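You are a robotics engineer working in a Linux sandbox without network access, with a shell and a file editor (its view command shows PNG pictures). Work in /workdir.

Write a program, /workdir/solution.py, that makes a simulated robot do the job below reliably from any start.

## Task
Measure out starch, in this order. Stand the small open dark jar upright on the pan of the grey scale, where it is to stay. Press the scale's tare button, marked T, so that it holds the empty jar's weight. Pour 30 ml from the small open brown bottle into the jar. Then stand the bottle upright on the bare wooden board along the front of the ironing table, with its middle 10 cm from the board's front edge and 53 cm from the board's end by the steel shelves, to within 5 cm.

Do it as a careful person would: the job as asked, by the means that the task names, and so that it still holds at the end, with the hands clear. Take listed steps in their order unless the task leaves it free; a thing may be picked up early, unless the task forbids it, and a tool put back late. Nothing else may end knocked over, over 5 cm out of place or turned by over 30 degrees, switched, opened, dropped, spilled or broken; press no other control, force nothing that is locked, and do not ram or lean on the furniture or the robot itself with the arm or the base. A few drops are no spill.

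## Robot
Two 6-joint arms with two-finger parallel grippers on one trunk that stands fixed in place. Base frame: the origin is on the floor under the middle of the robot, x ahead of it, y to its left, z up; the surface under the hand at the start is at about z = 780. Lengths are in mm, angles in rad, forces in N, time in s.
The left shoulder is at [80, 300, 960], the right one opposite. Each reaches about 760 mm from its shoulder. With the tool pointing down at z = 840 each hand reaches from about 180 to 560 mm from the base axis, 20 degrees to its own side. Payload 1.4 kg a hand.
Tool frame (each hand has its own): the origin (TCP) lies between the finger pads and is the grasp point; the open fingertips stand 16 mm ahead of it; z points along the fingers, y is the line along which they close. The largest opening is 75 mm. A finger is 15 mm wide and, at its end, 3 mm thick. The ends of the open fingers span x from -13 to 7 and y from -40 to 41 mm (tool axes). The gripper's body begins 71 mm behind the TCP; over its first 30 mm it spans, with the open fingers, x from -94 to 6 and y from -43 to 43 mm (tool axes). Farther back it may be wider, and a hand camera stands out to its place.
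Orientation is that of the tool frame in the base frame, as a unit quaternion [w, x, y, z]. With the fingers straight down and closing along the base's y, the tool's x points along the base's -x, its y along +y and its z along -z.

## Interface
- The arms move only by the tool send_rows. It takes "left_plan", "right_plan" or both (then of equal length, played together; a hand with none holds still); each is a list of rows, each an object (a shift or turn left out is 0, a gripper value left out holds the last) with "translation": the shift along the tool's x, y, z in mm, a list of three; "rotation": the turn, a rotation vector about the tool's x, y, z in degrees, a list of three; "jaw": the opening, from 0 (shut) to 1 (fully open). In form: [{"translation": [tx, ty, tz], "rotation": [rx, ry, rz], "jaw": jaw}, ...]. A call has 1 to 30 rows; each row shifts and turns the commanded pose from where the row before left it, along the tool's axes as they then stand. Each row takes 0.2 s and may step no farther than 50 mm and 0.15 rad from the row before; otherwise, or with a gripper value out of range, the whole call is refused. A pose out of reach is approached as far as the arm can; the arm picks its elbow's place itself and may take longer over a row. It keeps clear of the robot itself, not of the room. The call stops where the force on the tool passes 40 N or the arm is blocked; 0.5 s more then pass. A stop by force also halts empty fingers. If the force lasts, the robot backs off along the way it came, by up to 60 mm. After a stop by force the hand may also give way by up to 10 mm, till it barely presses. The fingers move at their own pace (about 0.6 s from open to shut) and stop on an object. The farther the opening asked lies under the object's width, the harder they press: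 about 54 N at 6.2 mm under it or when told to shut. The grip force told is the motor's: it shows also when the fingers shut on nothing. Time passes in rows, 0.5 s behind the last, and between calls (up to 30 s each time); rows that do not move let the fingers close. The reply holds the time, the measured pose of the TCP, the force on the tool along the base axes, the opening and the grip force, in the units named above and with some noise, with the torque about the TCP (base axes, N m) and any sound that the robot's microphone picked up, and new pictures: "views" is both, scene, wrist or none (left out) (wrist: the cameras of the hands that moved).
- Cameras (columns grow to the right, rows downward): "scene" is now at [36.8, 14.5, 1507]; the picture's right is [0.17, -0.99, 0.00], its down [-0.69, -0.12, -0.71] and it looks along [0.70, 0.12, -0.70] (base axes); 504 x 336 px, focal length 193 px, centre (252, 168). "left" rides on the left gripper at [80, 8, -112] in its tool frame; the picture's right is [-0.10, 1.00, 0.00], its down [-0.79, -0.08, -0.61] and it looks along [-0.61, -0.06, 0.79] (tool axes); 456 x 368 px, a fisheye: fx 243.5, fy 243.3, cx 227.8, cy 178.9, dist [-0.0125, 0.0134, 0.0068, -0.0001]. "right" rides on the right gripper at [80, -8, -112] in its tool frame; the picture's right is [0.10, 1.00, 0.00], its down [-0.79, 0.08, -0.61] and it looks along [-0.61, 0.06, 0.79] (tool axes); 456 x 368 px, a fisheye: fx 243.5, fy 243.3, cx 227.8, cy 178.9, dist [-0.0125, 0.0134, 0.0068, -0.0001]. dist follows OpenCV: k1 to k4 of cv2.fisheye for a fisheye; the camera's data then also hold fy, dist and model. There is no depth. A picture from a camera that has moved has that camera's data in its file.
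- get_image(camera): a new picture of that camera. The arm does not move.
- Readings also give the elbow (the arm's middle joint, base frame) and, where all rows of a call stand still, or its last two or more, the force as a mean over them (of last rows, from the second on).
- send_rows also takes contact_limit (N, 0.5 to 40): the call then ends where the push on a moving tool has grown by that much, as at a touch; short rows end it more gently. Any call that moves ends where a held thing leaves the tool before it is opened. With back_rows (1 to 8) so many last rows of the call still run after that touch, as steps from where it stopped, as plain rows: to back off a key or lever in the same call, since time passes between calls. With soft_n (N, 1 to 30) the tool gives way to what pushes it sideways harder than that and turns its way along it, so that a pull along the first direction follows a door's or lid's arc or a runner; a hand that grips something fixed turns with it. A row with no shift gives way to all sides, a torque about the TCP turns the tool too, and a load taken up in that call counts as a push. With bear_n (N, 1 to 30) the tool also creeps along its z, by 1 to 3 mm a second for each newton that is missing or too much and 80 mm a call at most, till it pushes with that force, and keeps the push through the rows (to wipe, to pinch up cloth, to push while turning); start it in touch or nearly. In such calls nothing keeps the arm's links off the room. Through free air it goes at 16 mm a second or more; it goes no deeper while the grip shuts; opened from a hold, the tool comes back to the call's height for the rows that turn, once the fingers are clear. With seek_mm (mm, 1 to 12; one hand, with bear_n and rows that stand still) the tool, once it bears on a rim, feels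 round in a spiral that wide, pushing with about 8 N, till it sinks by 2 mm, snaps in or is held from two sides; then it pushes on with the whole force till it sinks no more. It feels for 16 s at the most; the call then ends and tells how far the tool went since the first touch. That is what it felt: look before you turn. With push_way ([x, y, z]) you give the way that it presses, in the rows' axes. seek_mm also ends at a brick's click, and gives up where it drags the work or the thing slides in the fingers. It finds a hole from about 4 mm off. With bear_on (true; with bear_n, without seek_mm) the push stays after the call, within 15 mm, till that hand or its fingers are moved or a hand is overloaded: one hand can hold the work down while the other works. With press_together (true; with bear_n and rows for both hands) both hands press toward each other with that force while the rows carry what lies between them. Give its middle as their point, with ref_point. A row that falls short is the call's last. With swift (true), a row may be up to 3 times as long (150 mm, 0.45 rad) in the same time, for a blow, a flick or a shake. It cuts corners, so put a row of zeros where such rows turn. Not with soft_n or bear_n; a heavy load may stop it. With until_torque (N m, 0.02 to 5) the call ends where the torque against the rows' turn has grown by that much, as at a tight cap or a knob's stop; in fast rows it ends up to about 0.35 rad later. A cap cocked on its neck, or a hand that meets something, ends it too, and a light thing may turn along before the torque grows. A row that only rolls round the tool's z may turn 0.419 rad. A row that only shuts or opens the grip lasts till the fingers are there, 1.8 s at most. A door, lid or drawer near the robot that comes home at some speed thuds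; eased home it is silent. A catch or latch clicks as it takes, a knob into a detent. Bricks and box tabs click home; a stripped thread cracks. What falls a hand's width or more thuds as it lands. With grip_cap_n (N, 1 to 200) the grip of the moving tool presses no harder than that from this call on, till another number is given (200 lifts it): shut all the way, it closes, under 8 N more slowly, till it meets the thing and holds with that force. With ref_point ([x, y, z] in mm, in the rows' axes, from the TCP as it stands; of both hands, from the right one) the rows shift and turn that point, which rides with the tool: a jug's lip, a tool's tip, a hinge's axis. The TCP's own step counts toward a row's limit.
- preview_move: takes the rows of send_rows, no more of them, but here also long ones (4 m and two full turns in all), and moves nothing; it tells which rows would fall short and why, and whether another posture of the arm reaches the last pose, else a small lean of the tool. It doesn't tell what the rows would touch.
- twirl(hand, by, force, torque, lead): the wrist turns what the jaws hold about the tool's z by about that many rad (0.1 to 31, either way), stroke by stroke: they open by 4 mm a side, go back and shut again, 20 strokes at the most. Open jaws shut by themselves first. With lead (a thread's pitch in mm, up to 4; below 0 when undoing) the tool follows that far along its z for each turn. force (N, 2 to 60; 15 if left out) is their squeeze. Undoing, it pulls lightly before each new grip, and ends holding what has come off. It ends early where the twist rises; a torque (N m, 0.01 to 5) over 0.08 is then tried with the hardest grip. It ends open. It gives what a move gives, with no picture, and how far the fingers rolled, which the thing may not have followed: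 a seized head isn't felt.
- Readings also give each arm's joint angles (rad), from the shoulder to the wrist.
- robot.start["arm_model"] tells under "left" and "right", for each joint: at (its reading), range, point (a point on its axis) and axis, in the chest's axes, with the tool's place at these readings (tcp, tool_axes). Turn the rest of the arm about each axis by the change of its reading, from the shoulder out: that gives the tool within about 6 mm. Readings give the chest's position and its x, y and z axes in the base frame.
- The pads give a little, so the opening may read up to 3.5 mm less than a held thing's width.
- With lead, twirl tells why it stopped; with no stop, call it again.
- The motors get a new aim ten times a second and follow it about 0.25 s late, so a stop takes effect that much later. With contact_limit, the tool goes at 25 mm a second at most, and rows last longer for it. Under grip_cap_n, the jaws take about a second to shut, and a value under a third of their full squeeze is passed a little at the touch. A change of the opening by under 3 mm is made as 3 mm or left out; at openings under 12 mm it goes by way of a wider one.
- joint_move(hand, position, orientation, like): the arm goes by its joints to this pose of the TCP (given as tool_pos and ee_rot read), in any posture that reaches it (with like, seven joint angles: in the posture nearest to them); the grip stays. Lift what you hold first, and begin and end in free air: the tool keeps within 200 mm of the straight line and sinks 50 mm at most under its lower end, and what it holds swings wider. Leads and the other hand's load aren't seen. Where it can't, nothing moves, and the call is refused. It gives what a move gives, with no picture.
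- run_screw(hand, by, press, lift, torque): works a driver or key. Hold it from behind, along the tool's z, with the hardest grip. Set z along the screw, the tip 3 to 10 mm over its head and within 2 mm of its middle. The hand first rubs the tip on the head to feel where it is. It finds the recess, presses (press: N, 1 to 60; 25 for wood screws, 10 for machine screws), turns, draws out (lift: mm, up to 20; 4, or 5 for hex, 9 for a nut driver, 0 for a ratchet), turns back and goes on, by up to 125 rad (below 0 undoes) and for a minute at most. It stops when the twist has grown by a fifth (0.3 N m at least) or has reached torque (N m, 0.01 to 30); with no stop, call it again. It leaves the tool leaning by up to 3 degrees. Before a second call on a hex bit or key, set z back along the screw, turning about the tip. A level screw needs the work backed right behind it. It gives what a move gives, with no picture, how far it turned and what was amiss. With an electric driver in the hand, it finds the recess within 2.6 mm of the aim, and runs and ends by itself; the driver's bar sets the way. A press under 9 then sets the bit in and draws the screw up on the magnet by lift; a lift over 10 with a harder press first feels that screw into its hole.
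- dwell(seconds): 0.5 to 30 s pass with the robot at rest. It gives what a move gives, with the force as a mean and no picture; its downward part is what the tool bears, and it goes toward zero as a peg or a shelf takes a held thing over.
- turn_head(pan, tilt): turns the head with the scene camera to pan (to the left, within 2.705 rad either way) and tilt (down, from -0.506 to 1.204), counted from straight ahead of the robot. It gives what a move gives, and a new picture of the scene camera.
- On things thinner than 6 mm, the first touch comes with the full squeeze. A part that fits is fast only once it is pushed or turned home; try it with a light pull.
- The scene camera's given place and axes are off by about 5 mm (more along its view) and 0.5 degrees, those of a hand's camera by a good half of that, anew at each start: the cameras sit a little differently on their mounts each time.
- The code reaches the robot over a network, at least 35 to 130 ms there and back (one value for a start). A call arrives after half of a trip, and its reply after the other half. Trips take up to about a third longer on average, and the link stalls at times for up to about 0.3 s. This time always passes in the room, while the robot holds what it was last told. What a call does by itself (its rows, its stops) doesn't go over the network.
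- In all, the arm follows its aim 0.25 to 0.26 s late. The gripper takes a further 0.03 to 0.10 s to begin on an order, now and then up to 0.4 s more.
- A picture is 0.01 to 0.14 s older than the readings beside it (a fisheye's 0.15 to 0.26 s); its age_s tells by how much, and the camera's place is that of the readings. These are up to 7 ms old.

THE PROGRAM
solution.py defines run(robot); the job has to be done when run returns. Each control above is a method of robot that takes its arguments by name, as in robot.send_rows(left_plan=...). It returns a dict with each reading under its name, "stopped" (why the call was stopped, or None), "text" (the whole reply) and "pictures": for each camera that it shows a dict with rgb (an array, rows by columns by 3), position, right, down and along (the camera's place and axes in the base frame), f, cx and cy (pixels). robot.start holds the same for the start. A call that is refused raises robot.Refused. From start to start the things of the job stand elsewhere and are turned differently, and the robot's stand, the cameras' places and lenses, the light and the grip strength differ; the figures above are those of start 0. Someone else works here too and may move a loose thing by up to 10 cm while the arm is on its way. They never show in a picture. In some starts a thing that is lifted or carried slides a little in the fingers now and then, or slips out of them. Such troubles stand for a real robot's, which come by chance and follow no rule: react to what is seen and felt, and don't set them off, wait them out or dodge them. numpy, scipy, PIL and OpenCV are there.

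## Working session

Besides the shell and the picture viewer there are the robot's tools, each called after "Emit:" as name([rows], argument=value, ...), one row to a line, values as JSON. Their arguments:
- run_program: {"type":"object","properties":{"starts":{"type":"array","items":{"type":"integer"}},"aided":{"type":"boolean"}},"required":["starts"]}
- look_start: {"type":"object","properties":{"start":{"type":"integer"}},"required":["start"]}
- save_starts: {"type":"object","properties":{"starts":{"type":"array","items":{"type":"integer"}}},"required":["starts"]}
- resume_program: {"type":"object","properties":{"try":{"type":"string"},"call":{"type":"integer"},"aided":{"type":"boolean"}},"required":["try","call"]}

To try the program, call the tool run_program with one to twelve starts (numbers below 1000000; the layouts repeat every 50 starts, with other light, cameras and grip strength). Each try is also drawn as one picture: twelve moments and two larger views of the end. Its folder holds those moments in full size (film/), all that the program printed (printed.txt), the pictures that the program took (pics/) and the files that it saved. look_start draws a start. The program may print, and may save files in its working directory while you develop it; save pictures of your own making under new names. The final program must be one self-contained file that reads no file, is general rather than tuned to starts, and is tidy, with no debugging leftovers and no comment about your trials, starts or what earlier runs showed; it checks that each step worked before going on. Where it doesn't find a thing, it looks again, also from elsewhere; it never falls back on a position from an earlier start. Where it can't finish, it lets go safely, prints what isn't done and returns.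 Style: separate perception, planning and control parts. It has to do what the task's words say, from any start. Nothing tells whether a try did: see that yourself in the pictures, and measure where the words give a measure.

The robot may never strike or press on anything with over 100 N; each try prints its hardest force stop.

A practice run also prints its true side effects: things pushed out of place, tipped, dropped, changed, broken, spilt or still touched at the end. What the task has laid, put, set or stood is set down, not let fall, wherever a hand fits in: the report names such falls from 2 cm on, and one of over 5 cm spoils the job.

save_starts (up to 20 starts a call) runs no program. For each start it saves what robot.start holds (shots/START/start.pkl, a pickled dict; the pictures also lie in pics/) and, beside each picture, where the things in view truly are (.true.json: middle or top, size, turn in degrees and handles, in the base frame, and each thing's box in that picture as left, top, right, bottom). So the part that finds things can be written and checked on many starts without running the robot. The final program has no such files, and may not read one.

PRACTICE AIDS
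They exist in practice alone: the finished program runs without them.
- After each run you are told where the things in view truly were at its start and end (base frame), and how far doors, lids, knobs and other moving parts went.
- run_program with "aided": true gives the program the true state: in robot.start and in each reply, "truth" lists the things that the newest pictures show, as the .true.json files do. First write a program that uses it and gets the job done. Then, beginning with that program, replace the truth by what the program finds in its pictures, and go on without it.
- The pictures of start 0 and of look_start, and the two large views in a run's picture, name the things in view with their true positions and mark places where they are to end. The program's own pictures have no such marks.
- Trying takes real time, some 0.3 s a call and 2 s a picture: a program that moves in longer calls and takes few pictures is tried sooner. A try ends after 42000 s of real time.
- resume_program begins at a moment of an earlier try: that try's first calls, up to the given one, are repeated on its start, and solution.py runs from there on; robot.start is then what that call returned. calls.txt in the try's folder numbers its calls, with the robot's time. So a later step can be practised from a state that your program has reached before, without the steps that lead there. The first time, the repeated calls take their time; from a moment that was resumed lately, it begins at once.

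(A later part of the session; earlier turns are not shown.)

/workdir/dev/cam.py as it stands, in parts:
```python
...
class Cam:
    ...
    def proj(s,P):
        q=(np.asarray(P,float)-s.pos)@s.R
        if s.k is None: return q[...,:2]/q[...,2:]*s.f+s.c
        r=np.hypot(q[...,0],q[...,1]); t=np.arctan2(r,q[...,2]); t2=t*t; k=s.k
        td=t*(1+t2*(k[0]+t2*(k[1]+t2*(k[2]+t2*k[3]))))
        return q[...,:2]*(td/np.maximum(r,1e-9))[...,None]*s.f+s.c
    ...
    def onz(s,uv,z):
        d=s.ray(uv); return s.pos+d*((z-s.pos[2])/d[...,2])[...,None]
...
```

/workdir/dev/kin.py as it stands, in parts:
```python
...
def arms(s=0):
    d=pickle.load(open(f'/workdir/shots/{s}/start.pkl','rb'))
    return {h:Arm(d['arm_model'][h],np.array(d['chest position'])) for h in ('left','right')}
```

View /workdir/v/a.png

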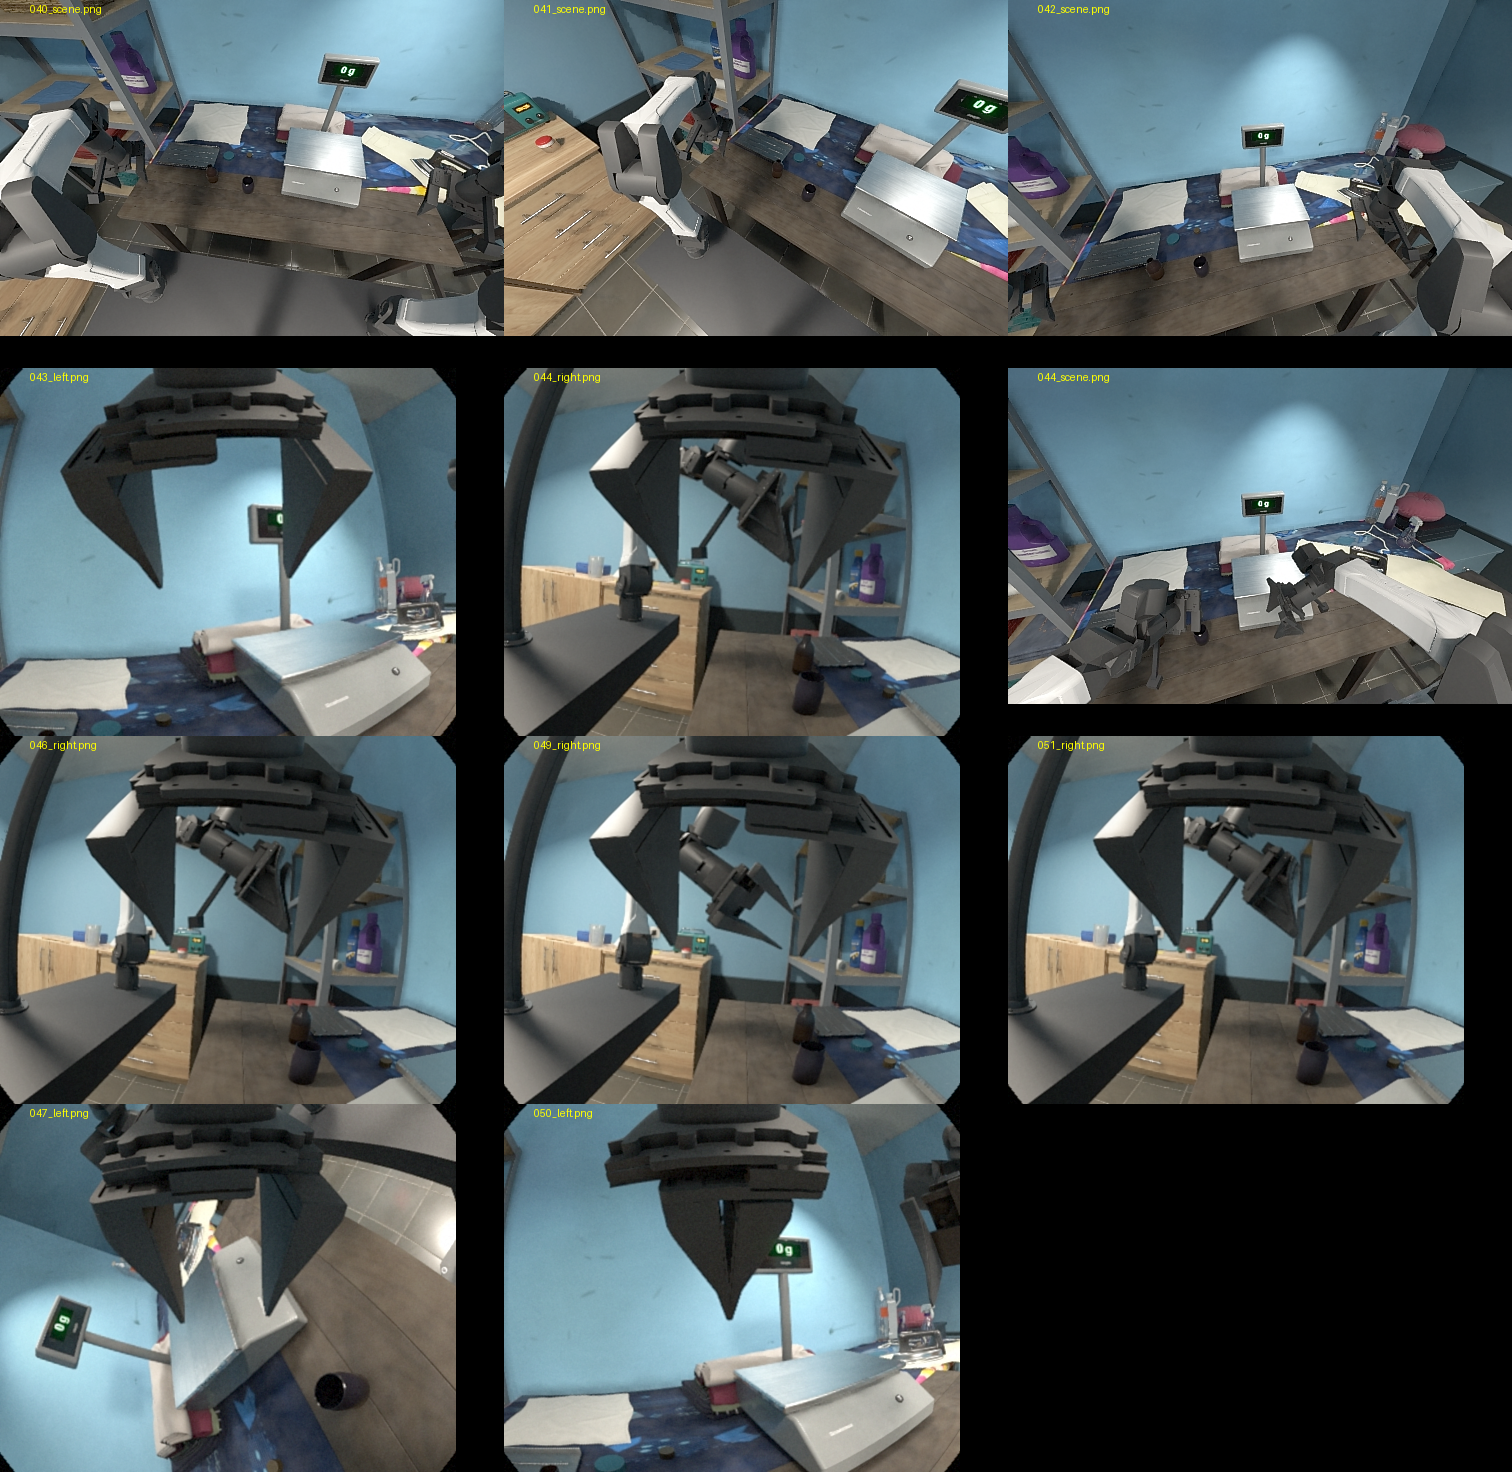

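```bash
cd /workdir/dev; grep -n "" ../runs/003_start0/calls.txt | tail -12; cat > t3.py <<'E'
from cam import *
from PIL import Image
def load(f):
    p=json.load(open(f+'.json')); p['rgb']=np.array(Image.open(f+'.png').convert('RGB')); return Cam(p)
def frame(head,pitch):
    h=np.array([np.cos(head),np.sin(head),0]);z=h*np.cos(pitch)-np.array([0,0,np.sin(pitch)])
    y=np.array([-np.sin(head),np.cos(head),0]); return np.column_stack([np.cross(y,z),y,z])
r=np.radians; P='../runs/003_start0/pics/'
outs=[]
for f,p,roll in (('051_right',[397.5,99.8,1033.2],0),('049_right',[398.2,100,1034.3],90)):
    c=load(P+f); R=frame(r(-20),r(35))
    zz,xx=np.meshgrid(np.arange(-260,60,.5),np.arange(-140,130,.5))
    W=np.array(p)+xx[...,None]*R[:,0]+zz[...,None]*R[:,2]
    uv=c.proj(W).astype('f4'); im=cv2.remap(c.rgb,uv[...,0],uv[...,1],cv2.INTER_CUBIC); im=((im/255.)**.55*255).astype('u1')
    for z in range(-260,60,20): cv2.line(im,((z+260)*2,0),((z+260)*2,8 if z else 540),(255,255,0))
    for x in range(-140,130,20): cv2.line(im,(0,(x+140)*2),(8 if x else 640,(x+140)*2),(255,255,0))
    outs.append(im)
Image.fromarray(np.hstack(outs)).save('../v/a.png')
E
python3 t3.py
```

```text
33:33 36.4 s send_rows
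34:34 37.5 s turn_head
35:35 39.0 s turn_head
36:36 40.6 s turn_head
37:37 44.3 s send_rows
38:38 49.3 s send_rows
39:39 51.3 s send_rows
40:40 51.4 s get_image
41:41 56.0 s send_rows
42:42 56.1 s get_image
43:43 60.7 s send_rows
44:44 60.8 s get_image
```

View /workdir/v/a.png

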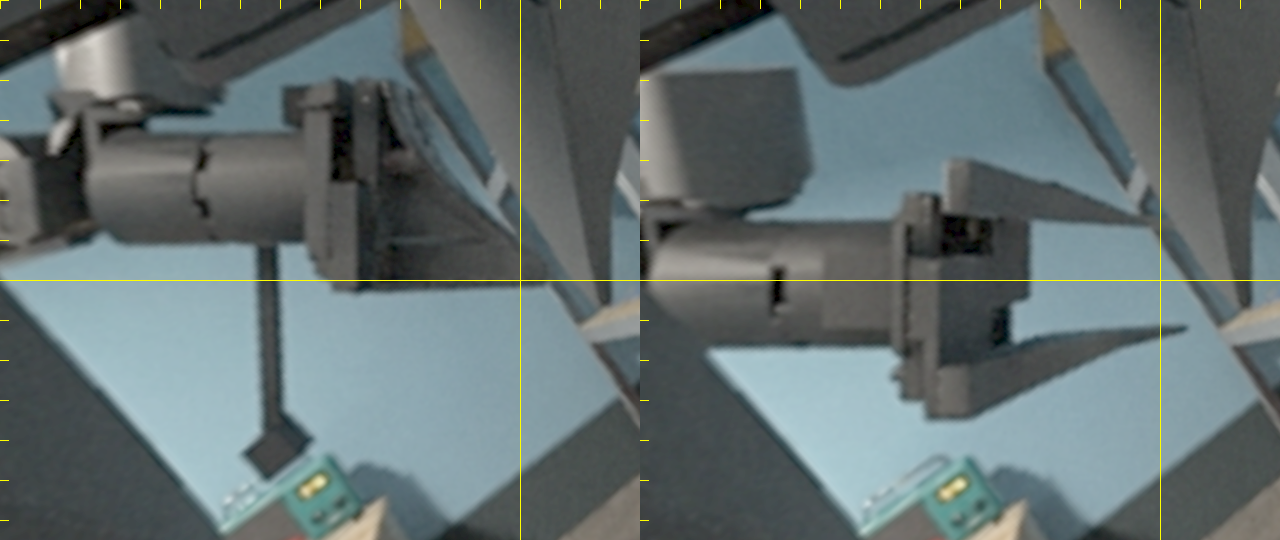

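```bash
cd /workdir/dev; cat > kin2.py <<'E'
import numpy as np, pickle
from scipy.spatial.transform import Rotation as Rot
rad=np.radians
UP=np.array([0,0,1.])
def unit(v): return v/np.linalg.norm(v,axis=-1,keepdims=True)
def rv(v): return Rot.from_rotvec(v).as_matrix()
def frame(head,pitch):
    h=np.array([np.cos(head),np.sin(head),0]);z=h*np.cos(pitch)-np.array([0,0,np.sin(pitch)])
    y=np.array([-np.sin(head),np.cos(head),0]); return np.column_stack([np.cross(y,z),y,z])
class Kin:
    def __init__(s,m,chest):
        use=[0,1,3,4,5,6]
        at=np.array(m['at'])[use]; s.lim=np.array(m['range'])[use]; P=np.array(m['point'])[use]+chest; A=unit(np.array(m['axis'])[use])
        R=np.array(m['tool_axes']).T; tcp=np.array(m['tcp'])+chest
        s.root=np.array([P[0,0],P[0,1],P[1,2]]); s.side=np.sign(A[0,2])
        fwd=np.cross(A[1],UP)
        wrist=P[5]+A[5]*((P[4]-P[5])@A[5])
        s.w2t=R.T@(tcp-wrist)
        s.off=(P[1]-s.root)@fwd
        links=np.diff(np.array([P[1],P[2],P[3],wrist]),axis=0)
        s.len=np.hypot(links@fwd,links[:,2]); s.at=at
        s.now=s.angles(tcp,R)[0]
        s.sign=np.array([s.side,1,1,1,np.sign(A[4]@fwd),np.sign(A[5]@R[:,2])])
    def angles(s,p,R):
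        w=p-R@s.w2t; d=w-s.root; az=np.arctan2(d[1],d[0]); f=np.array([np.cos(az),np.sin(az),0]); n=np.array([-f[1],f[0],0])
        z=R[:,2]; dip=np.arctan2(-z[2],z@f); swing=np.arcsin(np.clip(z@n,-1,1))
        l3=f*np.cos(dip)-UP*np.sin(dip); ax5=np.cross(l3,n)
        roll=np.arctan2(R[:,1]@ax5,-R[:,0]@ax5)
        j4=w-s.len[2]*l3; sh=s.root+s.off*f; e=j4-sh; r,h=e@f,e[2]; D=np.hypot(r,h); a,b=s.len[:2]
        c=(D*D-a*a-b*b)/(2*a*b); bend=np.arccos(np.clip(c,-1,1))
        up=np.arctan2(h,r)+np.arctan2(b*np.sin(bend),a+b*np.cos(bend))
        el=sh+a*(f*np.cos(up)+UP*np.sin(up))
        return np.array([az,-up,bend,dip+up-bend,swing,roll]),(a+b-D),(sh,el,j4,w)
    def ik(s,p,R):
        g,spare,pts=s.angles(p,R); q=s.at+s.sign*(g-s.now)
        return q,min(np.degrees(np.minimum(q-s.lim[:,0],s.lim[:,1]-q)).min(),spare),pts
def kins(s=0):
    d=pickle.load(open(f'/workdir/shots/{s}/start.pkl','rb'))
    return {h:Kin(d['arm_model'][h],np.array(d['chest position'])) for h in ('left','right')}
if __name__=='__main__':
    import kin
    np.set_printoptions(precision=3,suppress=True,linewidth=150)
    for h in ('left','right'):
        A=kin.arms()[h];K=kins()[h]; print(K.len,K.w2t,K.off,K.root,K.sign)
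        for i in range(5):
            q=A.at+np.random.uniform(-.7,.4,6); p,R=A.fk(q); print(K.ik(p,R)[0]-q)
E
python3 kin2.py
cat > t4.py <<'E'
from kin2 import *
np.set_printoptions(precision=0,suppress=True,linewidth=150)
def grip_pts(gap):
    P=[]
    for z in np.linspace(-65,16,7):
        t=(16-z)/81
        for x in np.linspace(-13-82*t,6,2+int(5*t)):
            for sg in(-1,1): P+= [[x,sg*gap/2,z],[x,sg*(gap/2+3+22*t),z]]
    for x in np.linspace(-98,6,6):
        for y in np.linspace(-1,1,6):
            for z in(-70,-90,-110): P.append([x,y*max(45,gap/2+27 if z>-100 else 0),z])
    for z in np.linspace(-215,-110,5):
        for a in np.arange(8)*np.pi/4: P.append([-44+29*np.cos(a),29*np.sin(a),z])
    for x in np.linspace(-10,70,5): P.append([x,0,-125])
    for d in ([17,0,0],[-17,0,0],[0,20,0],[0,-20,0],[0,0,17],[0,0,-17]): P.append(np.array([83,0,-121])+d)
    return np.array(P,float)
G=grip_pts(48)
prof=[(24,0),(24,30),(24,62),(20,74),(13,84),(13,98)]
B=np.array([[r*np.cos(a),r*np.sin(a),z] for r,z in prof for a in np.arange(12)*np.pi/6])
def pose(lip,phi,psi,al,th,hg):
    ut=np.array([-np.cos(phi),0,-np.sin(phi)]); ht=np.array([-np.sin(phi),0,np.cos(phi)]); gt=np.cos(psi)*ht+np.sin(psi)*np.array([0,1,0])
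    d=np.array([np.cos(al),np.sin(al),0]); u=np.sin(th)*d+np.cos(th)*UP; g=np.cos(th)*d-np.sin(th)*UP
    Bw=np.column_stack([g,np.cross(u,g),u]); R=Bw@np.column_stack([gt,np.cross(ut,gt),ut]).T
    p=lip-(98-hg)*u-13*g
    return p,R,B@Bw.T+p-hg*u
def cyl(P,c,r,top):
    dr=np.linalg.norm(P[:,:2]-c[:2],axis=1)-r; dz=P[:,2]-top
    return np.where((dr<0)&(dz<0),np.maximum(dr,dz),np.hypot(np.maximum(dr,0),np.maximum(dz,0))).min()
if __name__=='__main__':
  K=kins()
  for hand,jar,sg in (('left',(655,-90),-1),('left',(600,-80),-1),('right',(690,-200),1),('right',(540,-90),1)):
    jar=np.array([*jar,893.]); k=K[hand]; az=np.arctan2(*(jar-k.root)[1::-1])
    for phi in (35,45):
      for psi in (45,60,75,90):
        best=[]
        for da in range(0,150,10):
            m=[];c=[];cb=[];cp=[]
            for th in (55,70,85,100):
                al=az+sg*rad(da); lip=jar+[0,0,68+15]-8*np.array([np.cos(al),np.sin(al),0])
                p,R,Bp=pose(lip,rad(phi),sg*rad(psi),al,rad(th),40); W=G@R.T+p
                m.append(k.ik(p,R)[1]); c.append(cyl(W,jar,25,893+68)); cb.append(cyl(Bp,jar,25,893+68)); cp.append(W[:,2].min()-893)
            best.append((min(m),da,min(c),min(cb),min(cp)))
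        b=max(best); print(hand,jar[:2],'phi',phi,'psi',psi,'margin %.0f at da %d grip-jar %.0f bottle-jar %.0f pan %.0f'%b)
E
python3 t4.py
```

```text
[263.992 252.215  74.008] [ 43.983   0.03  166.302] 20.000249598451727 [ 60.  300.  960.1] [-1.  1.  1.  1.  1. -1.]
[ 0.  0.  0. -0. -0. -0.]
[-0.  0. -0.  0. -0. -0.]
[ 0.  0.  0. -0. -0. -0.]
[ 0.  0. -0.  0. -0. -0.]
[ 0.  0.  0. -0. -0. -0.]
[263.994 252.163  73.938] [ 43.991   0.081 166.337] 20.000246398551887 [  60.  -300.   960.1] [ 1.  1.  1.  1. -1.  1.]
[ 0.  0.  0. -0. -0.  0.]
[-0.  0. -0.  0. -0. -0.]
[-0. -0.  0. -0. -0.  0.]
[ 0.  0.  0. -0. -0. -0.]
[-0.  0.  0. -0. -0.  0.]
left [655. -90.] phi 35 psi 45 margin -85 at da 90 grip-jar -7 bottle-jar -1 pan 31
left [655. -90.] phi 35 psi 60 margin -47 at da 100 grip-jar -14 bottle-jar -1 pan 29
left [655. -90.] phi 35 psi 75 margin -17 at da 110 grip-jar -17 bottle-jar -1 pan 29
left [655. -90.] phi 35 psi 90 margin 6 at da 110 grip-jar -15 bottle-jar -1 pan 30
left [655. -90.] phi 45 psi 45 margin -97 at da 110 grip-jar -13 bottle-jar -1 pan 32
left [655. -90.] phi 45 psi 60 margin -64 at da 120 grip-jar -21 bottle-jar -1 pan 29
left [655. -90.] phi 45 psi 75 margin -36 at da 120 grip-jar -15 bottle-jar -1 pan 29
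left [655. -90.] phi 45 psi 90 margin -15 at da 120 grip-jar -19 bottle-jar -1 pan 29
left [600. -80.] phi 35 psi 45 margin -37 at da 90 grip-jar -7 bottle-jar -1 pan 31
left [600. -80.] phi 35 psi 60 margin 1 at da 100 grip-jar -14 bottle-jar -1 pan 29
left [600. -80.] phi 35 psi 75 margin 17 at da 90 grip-jar -17 bottle-jar -1 pan 29
left [600. -80.] phi 35 psi 90 margin 22 at da 140 grip-jar -15 bottle-jar -1 pan 30
left [600. -80.] phi 45 psi 45 margin -49 at da 110 grip-jar -13 bottle-jar -1 pan 32
left [600. -80.] phi 45 psi 60 margin -15 at da 120 grip-jar -21 bottle-jar -1 pan 29
left [600. -80.] phi 45 psi 75 margin 12 at da 120 grip-jar -15 bottle-jar -1 pan 29
left [600. -80.] phi 45 psi 90 margin 22 at da 140 grip-jar -19 bottle-jar -1 pan 29
right [ 690. -200.] phi 35 psi 45 margin -16 at da 90 grip-jar -7 bottle-jar -1 pan 31
right [ 690. -200.] phi 35 psi 60 margin 20 at da 90 grip-jar -14 bottle-jar -1 pan 29
right [ 690. -200.] phi 35 psi 75 margin 21 at da 80 grip-jar -17 bottle-jar -1 pan 29
right [ 690. -200.] phi 35 psi 90 margin 22 at da 140 grip-jar -15 bottle-jar -1 pan 30
right [ 690. -200.] phi 45 psi 45 margin -28 at da 110 grip-jar -13 bottle-jar -1 pan 32
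right [ 690. -200.] phi 45 psi 60 margin 5 at da 120 grip-jar -21 bottle-jar -1 pan 29
right [ 690. -200.] phi 45 psi 75 margin 14 at da 90 grip-jar -15 bottle-jar -1 pan 29
right [ 690. -200.] phi 45 psi 90 margin 22 at da 140 grip-jar -19 bottle-jar -1 pan 29
right [540. -90.] phi 35 psi 45 margin 32 at da 80 grip-jar -7 bottle-jar -1 pan 31
right [540. -90.] phi 35 psi 60 margin 29 at da 80 grip-jar -14 bottle-jar -1 pan 29
right [540. -90.] phi 35 psi 75 margin 21 at da 80 grip-jar -17 bottle-jar -1 pan 29
right [540. -90.] phi 35 psi 90 margin 15 at da 140 grip-jar -15 bottle-jar -1 pan 30
right [540. -90.] phi 45 psi 45 margin 28 at da 90 grip-jar -13 bottle-jar -1 pan 32
right [540. -90.] phi 45 psi 60 margin 23 at da 90 grip-jar -21 bottle-jar -1 pan 29
right [540. -90.] phi 45 psi 75 margin 19 at da 80 grip-jar -15 bottle-jar -1 pan 29
right [540. -90.] phi 45 psi 90 margin 14 at da 100 grip-jar -19 bottle-jar -1 pan 29
```

```bash
cd /workdir/dev; cat > t5.py <<'E'
from kin2 import *
from t4 import B,cyl
np.set_printoptions(precision=0,suppress=True,linewidth=150)
def grip_pts(gap):
    P=[]
    for z in np.linspace(-65,16,14):
        t=(16-z)/81; x0=np.interp(z,[-65,-60,-50,-30,0,16],[-98,-98,-75,-48,-20,-13])
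        for x in np.linspace(x0,6,3+int(12*t)):
            for sg in(-1,1): P+= [[x,sg*gap/2,z],[x,sg*(gap/2+3+22*t),z]]
    for x in np.linspace(-98,6,10):
        for y in np.linspace(-1,1,10):
            for z in(-70,-90,-110): P.append([x,y*max(45,gap/2+27 if z>-100 else 0),z])
    for z in np.linspace(-215,-110,5):
        for a in np.arange(8)*np.pi/4: P.append([-44+29*np.cos(a),29*np.sin(a),z])
    for x in np.linspace(-10,70,8): P.append([x,0,-125])
    for d in ([17,0,0],[-17,0,0],[0,20,0],[0,-20,0],[0,0,17],[0,0,-17]): P.append(np.array([83,0,-121])+d)
    return np.array(P,float)
G=grip_pts(48)
def pose(lip,phi,psi,al,th,hg,inv,deep=0):
    s=1 if inv else -1
    ut=np.array([s*np.cos(phi),0,-np.sin(phi)]); ht=np.array([s*np.sin(phi),0,np.cos(phi)]); gt=np.cos(psi)*ht+np.sin(psi)*np.array([0,1,0])
    d=np.array([np.cos(al),np.sin(al),0]); u=np.sin(th)*d+np.cos(th)*UP; g=np.cos(th)*d-np.sin(th)*UP
    Bw=np.column_stack([g,np.cross(u,g),u]); R=Bw@np.column_stack([gt,np.cross(ut,gt),ut]).T
    c=lip-(98-hg)*u-13*g
    return c+deep*R@ht,R,B@Bw.T+c-hg*u
if __name__=='__main__':
  K=kins(); H=25
  for hand,jar in (('left',(655,-90)),('left',(600,-80)),('right',(690,-200)),('right',(540,-90))):
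    jar=np.array([*jar,893.]); k=K[hand]; az=np.arctan2(*(jar-k.root)[1::-1])
    for inv,phi,hg in ((0,35,35),(0,30,45),(1,45,45),(1,55,40)):
      res=[]
      for psi in range(-120,121,15):
        for da in range(-180,180,15):
            m=[];c=[];st=[];cp=[]
            for th in (55,75,95):
                al=az+rad(da); d=np.array([np.cos(al),np.sin(al),0]); lip=jar+[0,0,68+H]-8*d
                p,R,Bp=pose(lip,rad(phi),rad(psi),al,rad(th),hg,inv); m.append(k.ik(p,R)[1])
                if m[-1]<-10: break
                W=G@R.T+p
                c.append(cyl(W,jar,25,893+68)); cp.append(W[:,2].min()-893)
                S=lip+np.linspace(0,1,6)[:,None]*[0,0,-H]; st.append(np.linalg.norm(W[:,None]-S,axis=2).min())
            else: res.append((min(min(m),min(c),min(st)),psi,da,min(m),min(c),min(st),min(cp)))
      res.sort(reverse=True)
      for b in res[:2]: print(hand,jar[:2],'inv',inv,'phi',phi,'| psi %d da %d margin %.0f grip-jar %.0f stream %.0f pan %.0f'%b[1:])
E
time python3 t5.py
```

```text
left [655. -90.] inv 0 phi 35 | psi 90 da 120 margin 1 grip-jar -9 stream 3 pan 37
left [655. -90.] inv 0 phi 35 | psi 90 da 105 margin 2 grip-jar -9 stream 3 pan 37
left [655. -90.] inv 0 phi 30 | psi -90 da -90 margin 6 grip-jar -8 stream 2 pan 44
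left [655. -90.] inv 0 phi 30 | psi -90 da -105 margin 14 grip-jar -8 stream 2 pan 44
left [655. -90.] inv 1 phi 45 | psi -75 da 105 margin 2 grip-jar 6 stream 28 pan 40
left [655. -90.] inv 1 phi 45 | psi 75 da -105 margin 2 grip-jar 6 stream 28 pan 40
left [655. -90.] inv 1 phi 55 | psi -90 da 120 margin -1 grip-jar -5 stream 20 pan 28
left [655. -90.] inv 1 phi 55 | psi 90 da -120 margin -1 grip-jar -5 stream 20 pan 28
left [600. -80.] inv 0 phi 35 | psi 60 da 90 margin -3 grip-jar -4 stream 9 pan 36
left [600. -80.] inv 0 phi 35 | psi -60 da -105 margin -3 grip-jar -4 stream 9 pan 36
left [600. -80.] inv 0 phi 30 | psi 60 da 105 margin 5 grip-jar -5 stream 11 pan 42
left [600. -80.] inv 0 phi 30 | psi 60 da 90 margin 7 grip-jar -5 stream 11 pan 42
left [600. -80.] inv 1 phi 45 | psi -60 da 105 margin 12 grip-jar 14 stream 34 pan 41
left [600. -80.] inv 1 phi 45 | psi 60 da -105 margin 12 grip-jar 14 stream 34 pan 41
left [600. -80.] inv 1 phi 55 | psi 75 da -120 margin 10 grip-jar 5 stream 27 pan 38
left [600. -80.] inv 1 phi 55 | psi -75 da 135 margin 6 grip-jar 5 stream 27 pan 38
right [ 690. -200.] inv 0 phi 35 | psi -60 da -75 margin -0 grip-jar -4 stream 9 pan 36
right [ 690. -200.] inv 0 phi 35 | psi -60 da -90 margin 18 grip-jar -4 stream 9 pan 36
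right [ 690. -200.] inv 0 phi 30 | psi 60 da 120 margin 10 grip-jar -5 stream 11 pan 42
right [ 690. -200.] inv 0 phi 30 | psi 60 da 105 margin 17 grip-jar -5 stream 11 pan 42
right [ 690. -200.] inv 1 phi 45 | psi 60 da -105 margin 12 grip-jar 14 stream 34 pan 41
right [ 690. -200.] inv 1 phi 45 | psi -60 da 105 margin 12 grip-jar 14 stream 34 pan 41
right [ 690. -200.] inv 1 phi 55 | psi -60 da 120 margin 10 grip-jar 13 stream 33 pan 40
right [ 690. -200.] inv 1 phi 55 | psi 60 da -120 margin 10 grip-jar 13 stream 33 pan 40
right [540. -90.] inv 0 phi 35 | psi 30 da 75 margin 10 grip-jar 9 stream 19 pan 42
right [540. -90.] inv 0 phi 35 | psi -30 da -75 margin 10 grip-jar 9 stream 19 pan 42
right [540. -90.] inv 0 phi 30 | psi 30 da 75 margin 14 grip-jar 9 stream 21 pan 47
right [540. -90.] inv 0 phi 30 | psi 30 da 105 margin 17 grip-jar 9 stream 21 pan 47
right [540. -90.] inv 1 phi 45 | psi -30 da 105 margin 30 grip-jar 25 stream 42 pan 47
right [540. -90.] inv 1 phi 45 | psi 30 da -105 margin 30 grip-jar 25 stream 42 pan 47
right [540. -90.] inv 1 phi 55 | psi 30 da -105 margin 31 grip-jar 26 stream 40 pan 44
right [540. -90.] inv 1 phi 55 | psi -30 da 105 margin 31 grip-jar 26 stream 40 pan 44
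real	0m1.864s
user	0m1.997s
sys	0m0.036s
```

```bash
cd /workdir/dev; cat > t6.py <<'E'
from t5 import *
K=kins()
for H in (20,35):
  print('H',H)
  for hand,jar in (('left',(660,-95)),('left',(600,-80)),('right',(690,-170)),('right',(540,-80))):
    jar=np.array([*jar,893.]); k=K[hand]; az=np.arctan2(*(jar-k.root)[1::-1])
    for inv,phi,hg,deep in ((0,0,35,5),(0,10,35,5),(0,18,35,5),(1,35,52,0),(1,45,40,0),(1,45,40,8)):
      res=[]
      for psi in range(0,121,10):
        for da in range(-180,180,10):
            m=[];c=[];st=[];cp=[]
            for th in (55,75,95):
                al=az+rad(da); d=np.array([np.cos(al),np.sin(al),0]); lip=jar+[0,0,68+H]-8*d
                p,R,Bp=pose(lip,rad(phi),rad(psi),al,rad(th),hg,inv,deep); m.append(k.ik(p,R)[1])
                if m[-1]<-10: break
                W=G@R.T+p
                c.append(cyl(W,jar,25,893+68)); cp.append(W[:,2].min()-893)
                S=lip+np.linspace(0,1,6)[:,None]*[0,0,-H]; st.append(np.linalg.norm(W[:,None]-S,axis=2).min())
            else: res.append((min(min(m),min(c),min(st)),psi,da,min(m),min(c),min(st),min(cp)))
      res.sort(reverse=True)
      for b in res[:1]: print(hand,jar[:2],'inv',inv,'phi',phi,hg,deep,'| psi %d da %d margin %.0f grip-jar %.0f stream %.0f pan %.0f'%b[1:])
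E
time python3 t6.py
```

```text
H 20
left [660. -95.] inv 0 phi 0 35 5 | psi 70 da 90 margin 23 grip-jar 6 stream 27 pan 32
left [660. -95.] inv 0 phi 10 35 5 | psi 70 da 90 margin 15 grip-jar -0 stream 21 pan 31
left [660. -95.] inv 0 phi 18 35 5 | psi 70 da 90 margin 1 grip-jar -6 stream 15 pan 30
left [660. -95.] inv 1 phi 35 52 0 | psi 70 da -100 margin 3 grip-jar 6 stream 28 pan 39
left [660. -95.] inv 1 phi 45 40 0 | psi 80 da -110 margin 2 grip-jar 7 stream 31 pan 28
left [660. -95.] inv 1 phi 45 40 8 | psi 80 da -110 margin -4 grip-jar 1 stream 25 pan 27
left [600. -80.] inv 0 phi 0 35 5 | psi 50 da 90 margin 20 grip-jar 12 stream 33 pan 31
left [600. -80.] inv 0 phi 10 35 5 | psi 50 da 90 margin 14 grip-jar 9 stream 27 pan 30
left [600. -80.] inv 0 phi 18 35 5 | psi 50 da 90 margin 5 grip-jar 5 stream 22 pan 30
left [600. -80.] inv 1 phi 35 52 0 | psi 60 da -110 margin 12 grip-jar 10 stream 31 pan 39
left [600. -80.] inv 1 phi 45 40 0 | psi 70 da -120 margin 16 grip-jar 12 stream 34 pan 32
left [600. -80.] inv 1 phi 45 40 8 | psi 60 da -100 margin 7 grip-jar 11 stream 32 pan 30
right [ 690. -170.] inv 0 phi 0 35 5 | psi 50 da 60 margin 18 grip-jar 12 stream 33 pan 31
right [ 690. -170.] inv 0 phi 10 35 5 | psi 50 da 90 margin 25 grip-jar 9 stream 27 pan 30
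right [ 690. -170.] inv 0 phi 18 35 5 | psi 50 da 100 margin 8 grip-jar 5 stream 22 pan 30
right [ 690. -170.] inv 1 phi 35 52 0 | psi 50 da -100 margin 11 grip-jar 13 stream 33 pan 41
right [ 690. -170.] inv 1 phi 45 40 0 | psi 60 da -110 margin 16 grip-jar 17 stream 37 pan 34
right [ 690. -170.] inv 1 phi 45 40 8 | psi 60 da -110 margin 16 grip-jar 11 stream 32 pan 30
right [540. -80.] inv 0 phi 0 35 5 | psi 20 da 90 margin 16 grip-jar 18 stream 41 pan 35
right [540. -80.] inv 0 phi 10 35 5 | psi 20 da 90 margin 18 grip-jar 19 stream 35 pan 35
right [540. -80.] inv 0 phi 18 35 5 | psi 20 da 90 margin 18 grip-jar 16 stream 30 pan 35
right [540. -80.] inv 1 phi 35 52 0 | psi 30 da -110 margin 19 grip-jar 18 stream 38 pan 46
right [540. -80.] inv 1 phi 45 40 0 | psi 30 da -100 margin 29 grip-jar 28 stream 46 pan 39
right [540. -80.] inv 1 phi 45 40 8 | psi 30 da -100 margin 29 grip-jar 22 stream 40 pan 34
H 35
left [660. -95.] inv 0 phi 0 35 5 | psi 70 da 90 margin 21 grip-jar 6 stream 24 pan 47
left [660. -95.] inv 0 phi 10 35 5 | psi 70 da 80 margin 9 grip-jar 2 stream 20 pan 46
left [660. -95.] inv 0 phi 18 35 5 | psi 80 da 110 margin 2 grip-jar -1 stream 10 pan 47
left [660. -95.] inv 1 phi 35 52 0 | psi 80 da -110 margin 3 grip-jar 2 stream 21 pan 38
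left [660. -95.] inv 1 phi 45 40 0 | psi 90 da -120 margin 1 grip-jar 1 stream 21 pan 27
left [660. -95.] inv 1 phi 45 40 8 | psi 90 da -120 margin -1 grip-jar -5 stream 15 pan 27
left [600. -80.] inv 0 phi 0 35 5 | psi 50 da 90 margin 14 grip-jar 12 stream 30 pan 46
left [600. -80.] inv 0 phi 10 35 5 | psi 50 da 90 margin 9 grip-jar 11 stream 28 pan 45
left [600. -80.] inv 0 phi 18 35 5 | psi 60 da 90 margin 25 grip-jar 2 stream 19 pan 45
left [600. -80.] inv 1 phi 35 52 0 | psi 60 da -100 margin 9 grip-jar 10 stream 28 pan 54
left [600. -80.] inv 1 phi 45 40 0 | psi 70 da -120 margin 15 grip-jar 12 stream 31 pan 47
left [600. -80.] inv 1 phi 45 40 8 | psi 60 da -100 margin 7 grip-jar 11 stream 30 pan 45
right [ 690. -170.] inv 0 phi 0 35 5 | psi 50 da 100 margin 12 grip-jar 12 stream 30 pan 46
right [ 690. -170.] inv 0 phi 10 35 5 | psi 50 da 90 margin 24 grip-jar 11 stream 28 pan 45
right [ 690. -170.] inv 0 phi 18 35 5 | psi 50 da 90 margin 15 grip-jar 7 stream 22 pan 45
right [ 690. -170.] inv 1 phi 35 52 0 | psi 60 da -110 margin 18 grip-jar 10 stream 28 pan 54
right [ 690. -170.] inv 1 phi 45 40 0 | psi 60 da -110 margin 16 grip-jar 17 stream 36 pan 49
right [ 690. -170.] inv 1 phi 45 40 8 | psi 60 da -110 margin 14 grip-jar 11 stream 30 pan 45
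right [540. -80.] inv 0 phi 0 35 5 | psi 30 da 70 margin 31 grip-jar 15 stream 34 pan 48
right [540. -80.] inv 0 phi 10 35 5 | psi 30 da 70 margin 25 grip-jar 16 stream 33 pan 47
right [540. -80.] inv 0 phi 18 35 5 | psi 30 da 70 margin 18 grip-jar 17 stream 28 pan 47
right [540. -80.] inv 1 phi 35 52 0 | psi 30 da -90 margin 21 grip-jar 18 stream 36 pan 61
right [540. -80.] inv 1 phi 45 40 0 | psi 30 da -100 margin 28 grip-jar 29 stream 46 pan 54
right [540. -80.] inv 1 phi 45 40 8 | psi 30 da -100 margin 29 grip-jar 23 stream 40 pan 49
real	0m5.656s
user	0m5.774s
sys	0m0.068s
```

```bash
cd /workdir/dev; cat > t7.py <<'E'
from t5 import *
K=kins(); k=K['right']
def inv_frame(head,phi): return frame(head,phi)@np.diag([-1,-1,1.])
for p in [(320,70),(320,170),(370,170),(420,120),(420,70),(370,70),(320,0),(370,0),(420,0),(320,-100),(420,-100)]:
    P=np.array([*p,822.]); az=np.arctan2(*(P-k.root)[1::-1]); out=[]
    for sg in(1,-1):
        res=[]
        for dh in range(40,150,5):
            R=inv_frame(az+sg*rad(dh),rad(47)); ms=[k.ik(P+o,R)[1] for o in(0*UP,-90*R[:,2],100*UP)]
            res.append((min(ms),sg*dh,np.degrees(k.ik(P,R)[0]),np.array(ms)))
        b=max(res,key=lambda r:r[0]); out.append('m %.0f dh %d head %.0f q %s %s'%(b[0],b[1],np.degrees(az)+b[1],b[2],b[3]))
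    print(p,' | '.join(out))
print()
for jar in ((690,-200),(660,-230),(600,-160),(540,-90)):
    jar=np.array([*jar,893.]); az=np.arctan2(*(jar-k.root)[1::-1])
    for sg in (1,-1):
      res=[]
      for psi in range(0,121,10):
        for da in range(0,180,10):
            m=[];c=[];st=[];cp=[];qs=[]
            for th in (55,78,100):
                al=az+sg*rad(da); d=np.array([np.cos(al),np.sin(al),0]); lip=jar+[0,0,68+25]-6*d
                p,R,Bp=pose(lip,rad(47),-sg*rad(psi),al,rad(th),42,1,0); q,mm,_=k.ik(p,R); m.append(mm); qs.append(np.degrees(q))
                if m[-1]<-10: break
                W=G@R.T+p
                c.append(cyl(W,jar,25,893+68)); cp.append(W[:,2].min()-893)
            else: res.append((min(min(m)+5,min(c)),-sg*psi,sg*da,min(m),min(c),min(cp),*qs))
      b=max(res,key=lambda r:r[0]); print(jar[:2],'psi %d da %d margin %.0f grip-jar %.0f pan %.0f %s %s %s'%b[1:])
E
python3 t7.py
```

```text
(320, 70) m 26 dh 70 head 125 q [36. 49. 91. 40. 47. 92.] [26. 28. 26.] | m 26 dh -70 head -15 q [ 74.  49.  91.  40. 133. -92.] [26. 28. 26.]
(320, 170) m 15 dh 65 head 126 q [ 46.  61.  66.  44.  48. 103.] [15. 25. 15.] | m 15 dh -65 head -4 q [  77.   61.   66.   44.  132. -103.] [15. 25. 15.]
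(370, 170) m 14 dh 65 head 122 q [ 42.  68.  52.  50.  48. 104.] [14. 20. 14.] | m 13 dh -65 head -8 q [  71.   68.   52.   50.  132. -104.] [14. 20. 13.]
(420, 120) m 14 dh 65 head 114 q [ 34.  65.  58.  48.  48. 104.] [14. 23. 14.] | m 14 dh -65 head -16 q [  64.   65.   58.   48.  132. -104.] [14. 23. 14.]
(420, 70) m 19 dh 70 head 116 q [29. 61. 67. 49. 47. 95.] [23. 19. 22.] | m 19 dh -70 head -24 q [ 62.  61.  66.  49. 133. -95.] [23. 19. 22.]
(370, 70) m 25 dh 70 head 120 q [33. 54. 80. 44. 47. 93.] [25. 25. 25.] | m 25 dh -70 head -20 q [ 68.  54.  80.  44. 133. -93.] [25. 25. 25.]
(320, 0) m 30 dh 70 head 119 q [ 28.  41. 107.  34.  47.  88.] [30. 31. 30.] | m 30 dh -70 head -21 q [ 71.  41. 107.  34. 133. -88.] [30. 31. 30.]
(370, 0) m 28 dh 70 head 114 q [24. 45. 97. 37. 47. 90.] [28. 29. 28.] | m 28 dh -70 head -26 q [ 64.  45.  97.  37. 133. -90.] [28. 29. 28.]
(420, 0) m 25 dh 70 head 110 q [22. 51. 85. 42. 47. 93.] [25. 26. 25.] | m 25 dh -70 head -30 q [ 58.  51.  85.  42. 133. -93.] [25. 26. 25.]
(320, -100) m 32 dh 70 head 108 q [ 11.  32. 123.  31.  47.  82.] [36. 32. 36.] | m 32 dh -70 head -32 q [ 64.  32. 123.  31. 133. -82.] [36. 32. 36.]
(420, -100) m 29 dh 70 head 99 q [  8.  43. 103.  35.  47.  89.] [29. 30. 29.] | m 29 dh -70 head -41 q [ 50.  43. 103.  36. 133. -89.] [29. 30. 29.]

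[ 690. -200.] psi -60 da 110 margin 16 grip-jar 14 pan 40 [  2.  52.  51.  32.  95. 102.] [  5.  44.  67.  10. 111.  88.] [  9.  41.  81. -17. 122.  68.]
[ 690. -200.] psi 60 da -110 margin 16 grip-jar 14 pan 40 [  16.   52.   51.   32.   85. -102.] [ 13.  44.  67.  10.  69. -88.] [  9.  41.  81. -17.  58. -68.]
[ 660. -230.] psi -50 da 110 margin 23 grip-jar 18 pan 42 [-2. 49. 50. 42. 93. 95.] [  3.  40.  68.  20. 111.  83.] [  7.  35.  84.  -7. 125.  66.]
[ 660. -230.] psi 50 da -100 margin 14 grip-jar 18 pan 42 [  13.   45.   57.   40.   79. -104.] [  8.  39.  68.  25.  59. -92.] [  3.  36.  81.  -0.  43. -72.]
[ 600. -160.] psi -30 da 90 margin 17 grip-jar 25 pan 45 [  8.  47.  46.  65. 103. 101.] [ 15.  45.  48.  62. 126.  97.] [ 21.  44.  53.  54. 149.  91.]
[ 600. -160.] psi 30 da -90 margin 17 grip-jar 25 pan 45 [  21.   47.   46.   65.   77. -101.] [ 15.  45.  47.  63.  54. -97.] [  8.  44.  53.  54.  31. -91.]
[540. -90.] psi -30 da 110 margin 29 grip-jar 25 pan 45 [14. 43. 53. 59. 93. 80.] [ 21.  32.  71.  40. 114.  74.] [ 27.  25.  87.  17. 134.  63.]
[540. -90.] psi 30 da -100 margin 28 grip-jar 25 pan 45 [ 32.  39.  60.  57.  82. -90.] [ 25.  32.  69.  47.  59. -85.] [ 19.  28.  81.  29.  38. -75.]
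```

```bash
cd /workdir/dev; cat >> cam.py <<'E'
from PIL import Image
def load(f):
    p=json.load(open(f+'.json')); p['rgb']=np.array(Image.open(f+'.png').convert('RGB')); return Cam(p)
E
cat > t8.py <<'E'
from cam import *
c=load('../runs/003_start0/pics/040_scene'); outs=[]
for z in (780,):
    xx,yy=np.meshgrid(np.arange(1100,-100,-1.25),np.arange(900,-900,-1.25),indexing='ij')
    uv=c.proj(np.stack([xx,yy,0*xx+z],-1)).astype('f4'); im=cv2.remap(c.rgb,uv[...,0],uv[...,1],cv2.INTER_CUBIC); im=((im/255.)**.6*255).astype('u1')
    for x in range(0,1100,100):
        for y in range(-900,900,100):
            p=(int((900-y)/1.25),int((1100-x)/1.25)); cv2.circle(im,p,1,(255,255,0),-1)
            if y==0 or x==1000: cv2.putText(im,f'{x},{y}',p,0,.4,(255,255,0))
Image.fromarray(im).save('../v/a.png')
for uv in ((260,281),(180,268),(400,300)): print(c.onz(np.array(uv,float),893))
E
python3 t8.py
```

```text
[120.11310913   3.047506   893.        ]
[118.10954855 231.37445033 893.        ]
[ 131.73385332 -361.28998954  893.        ]
```

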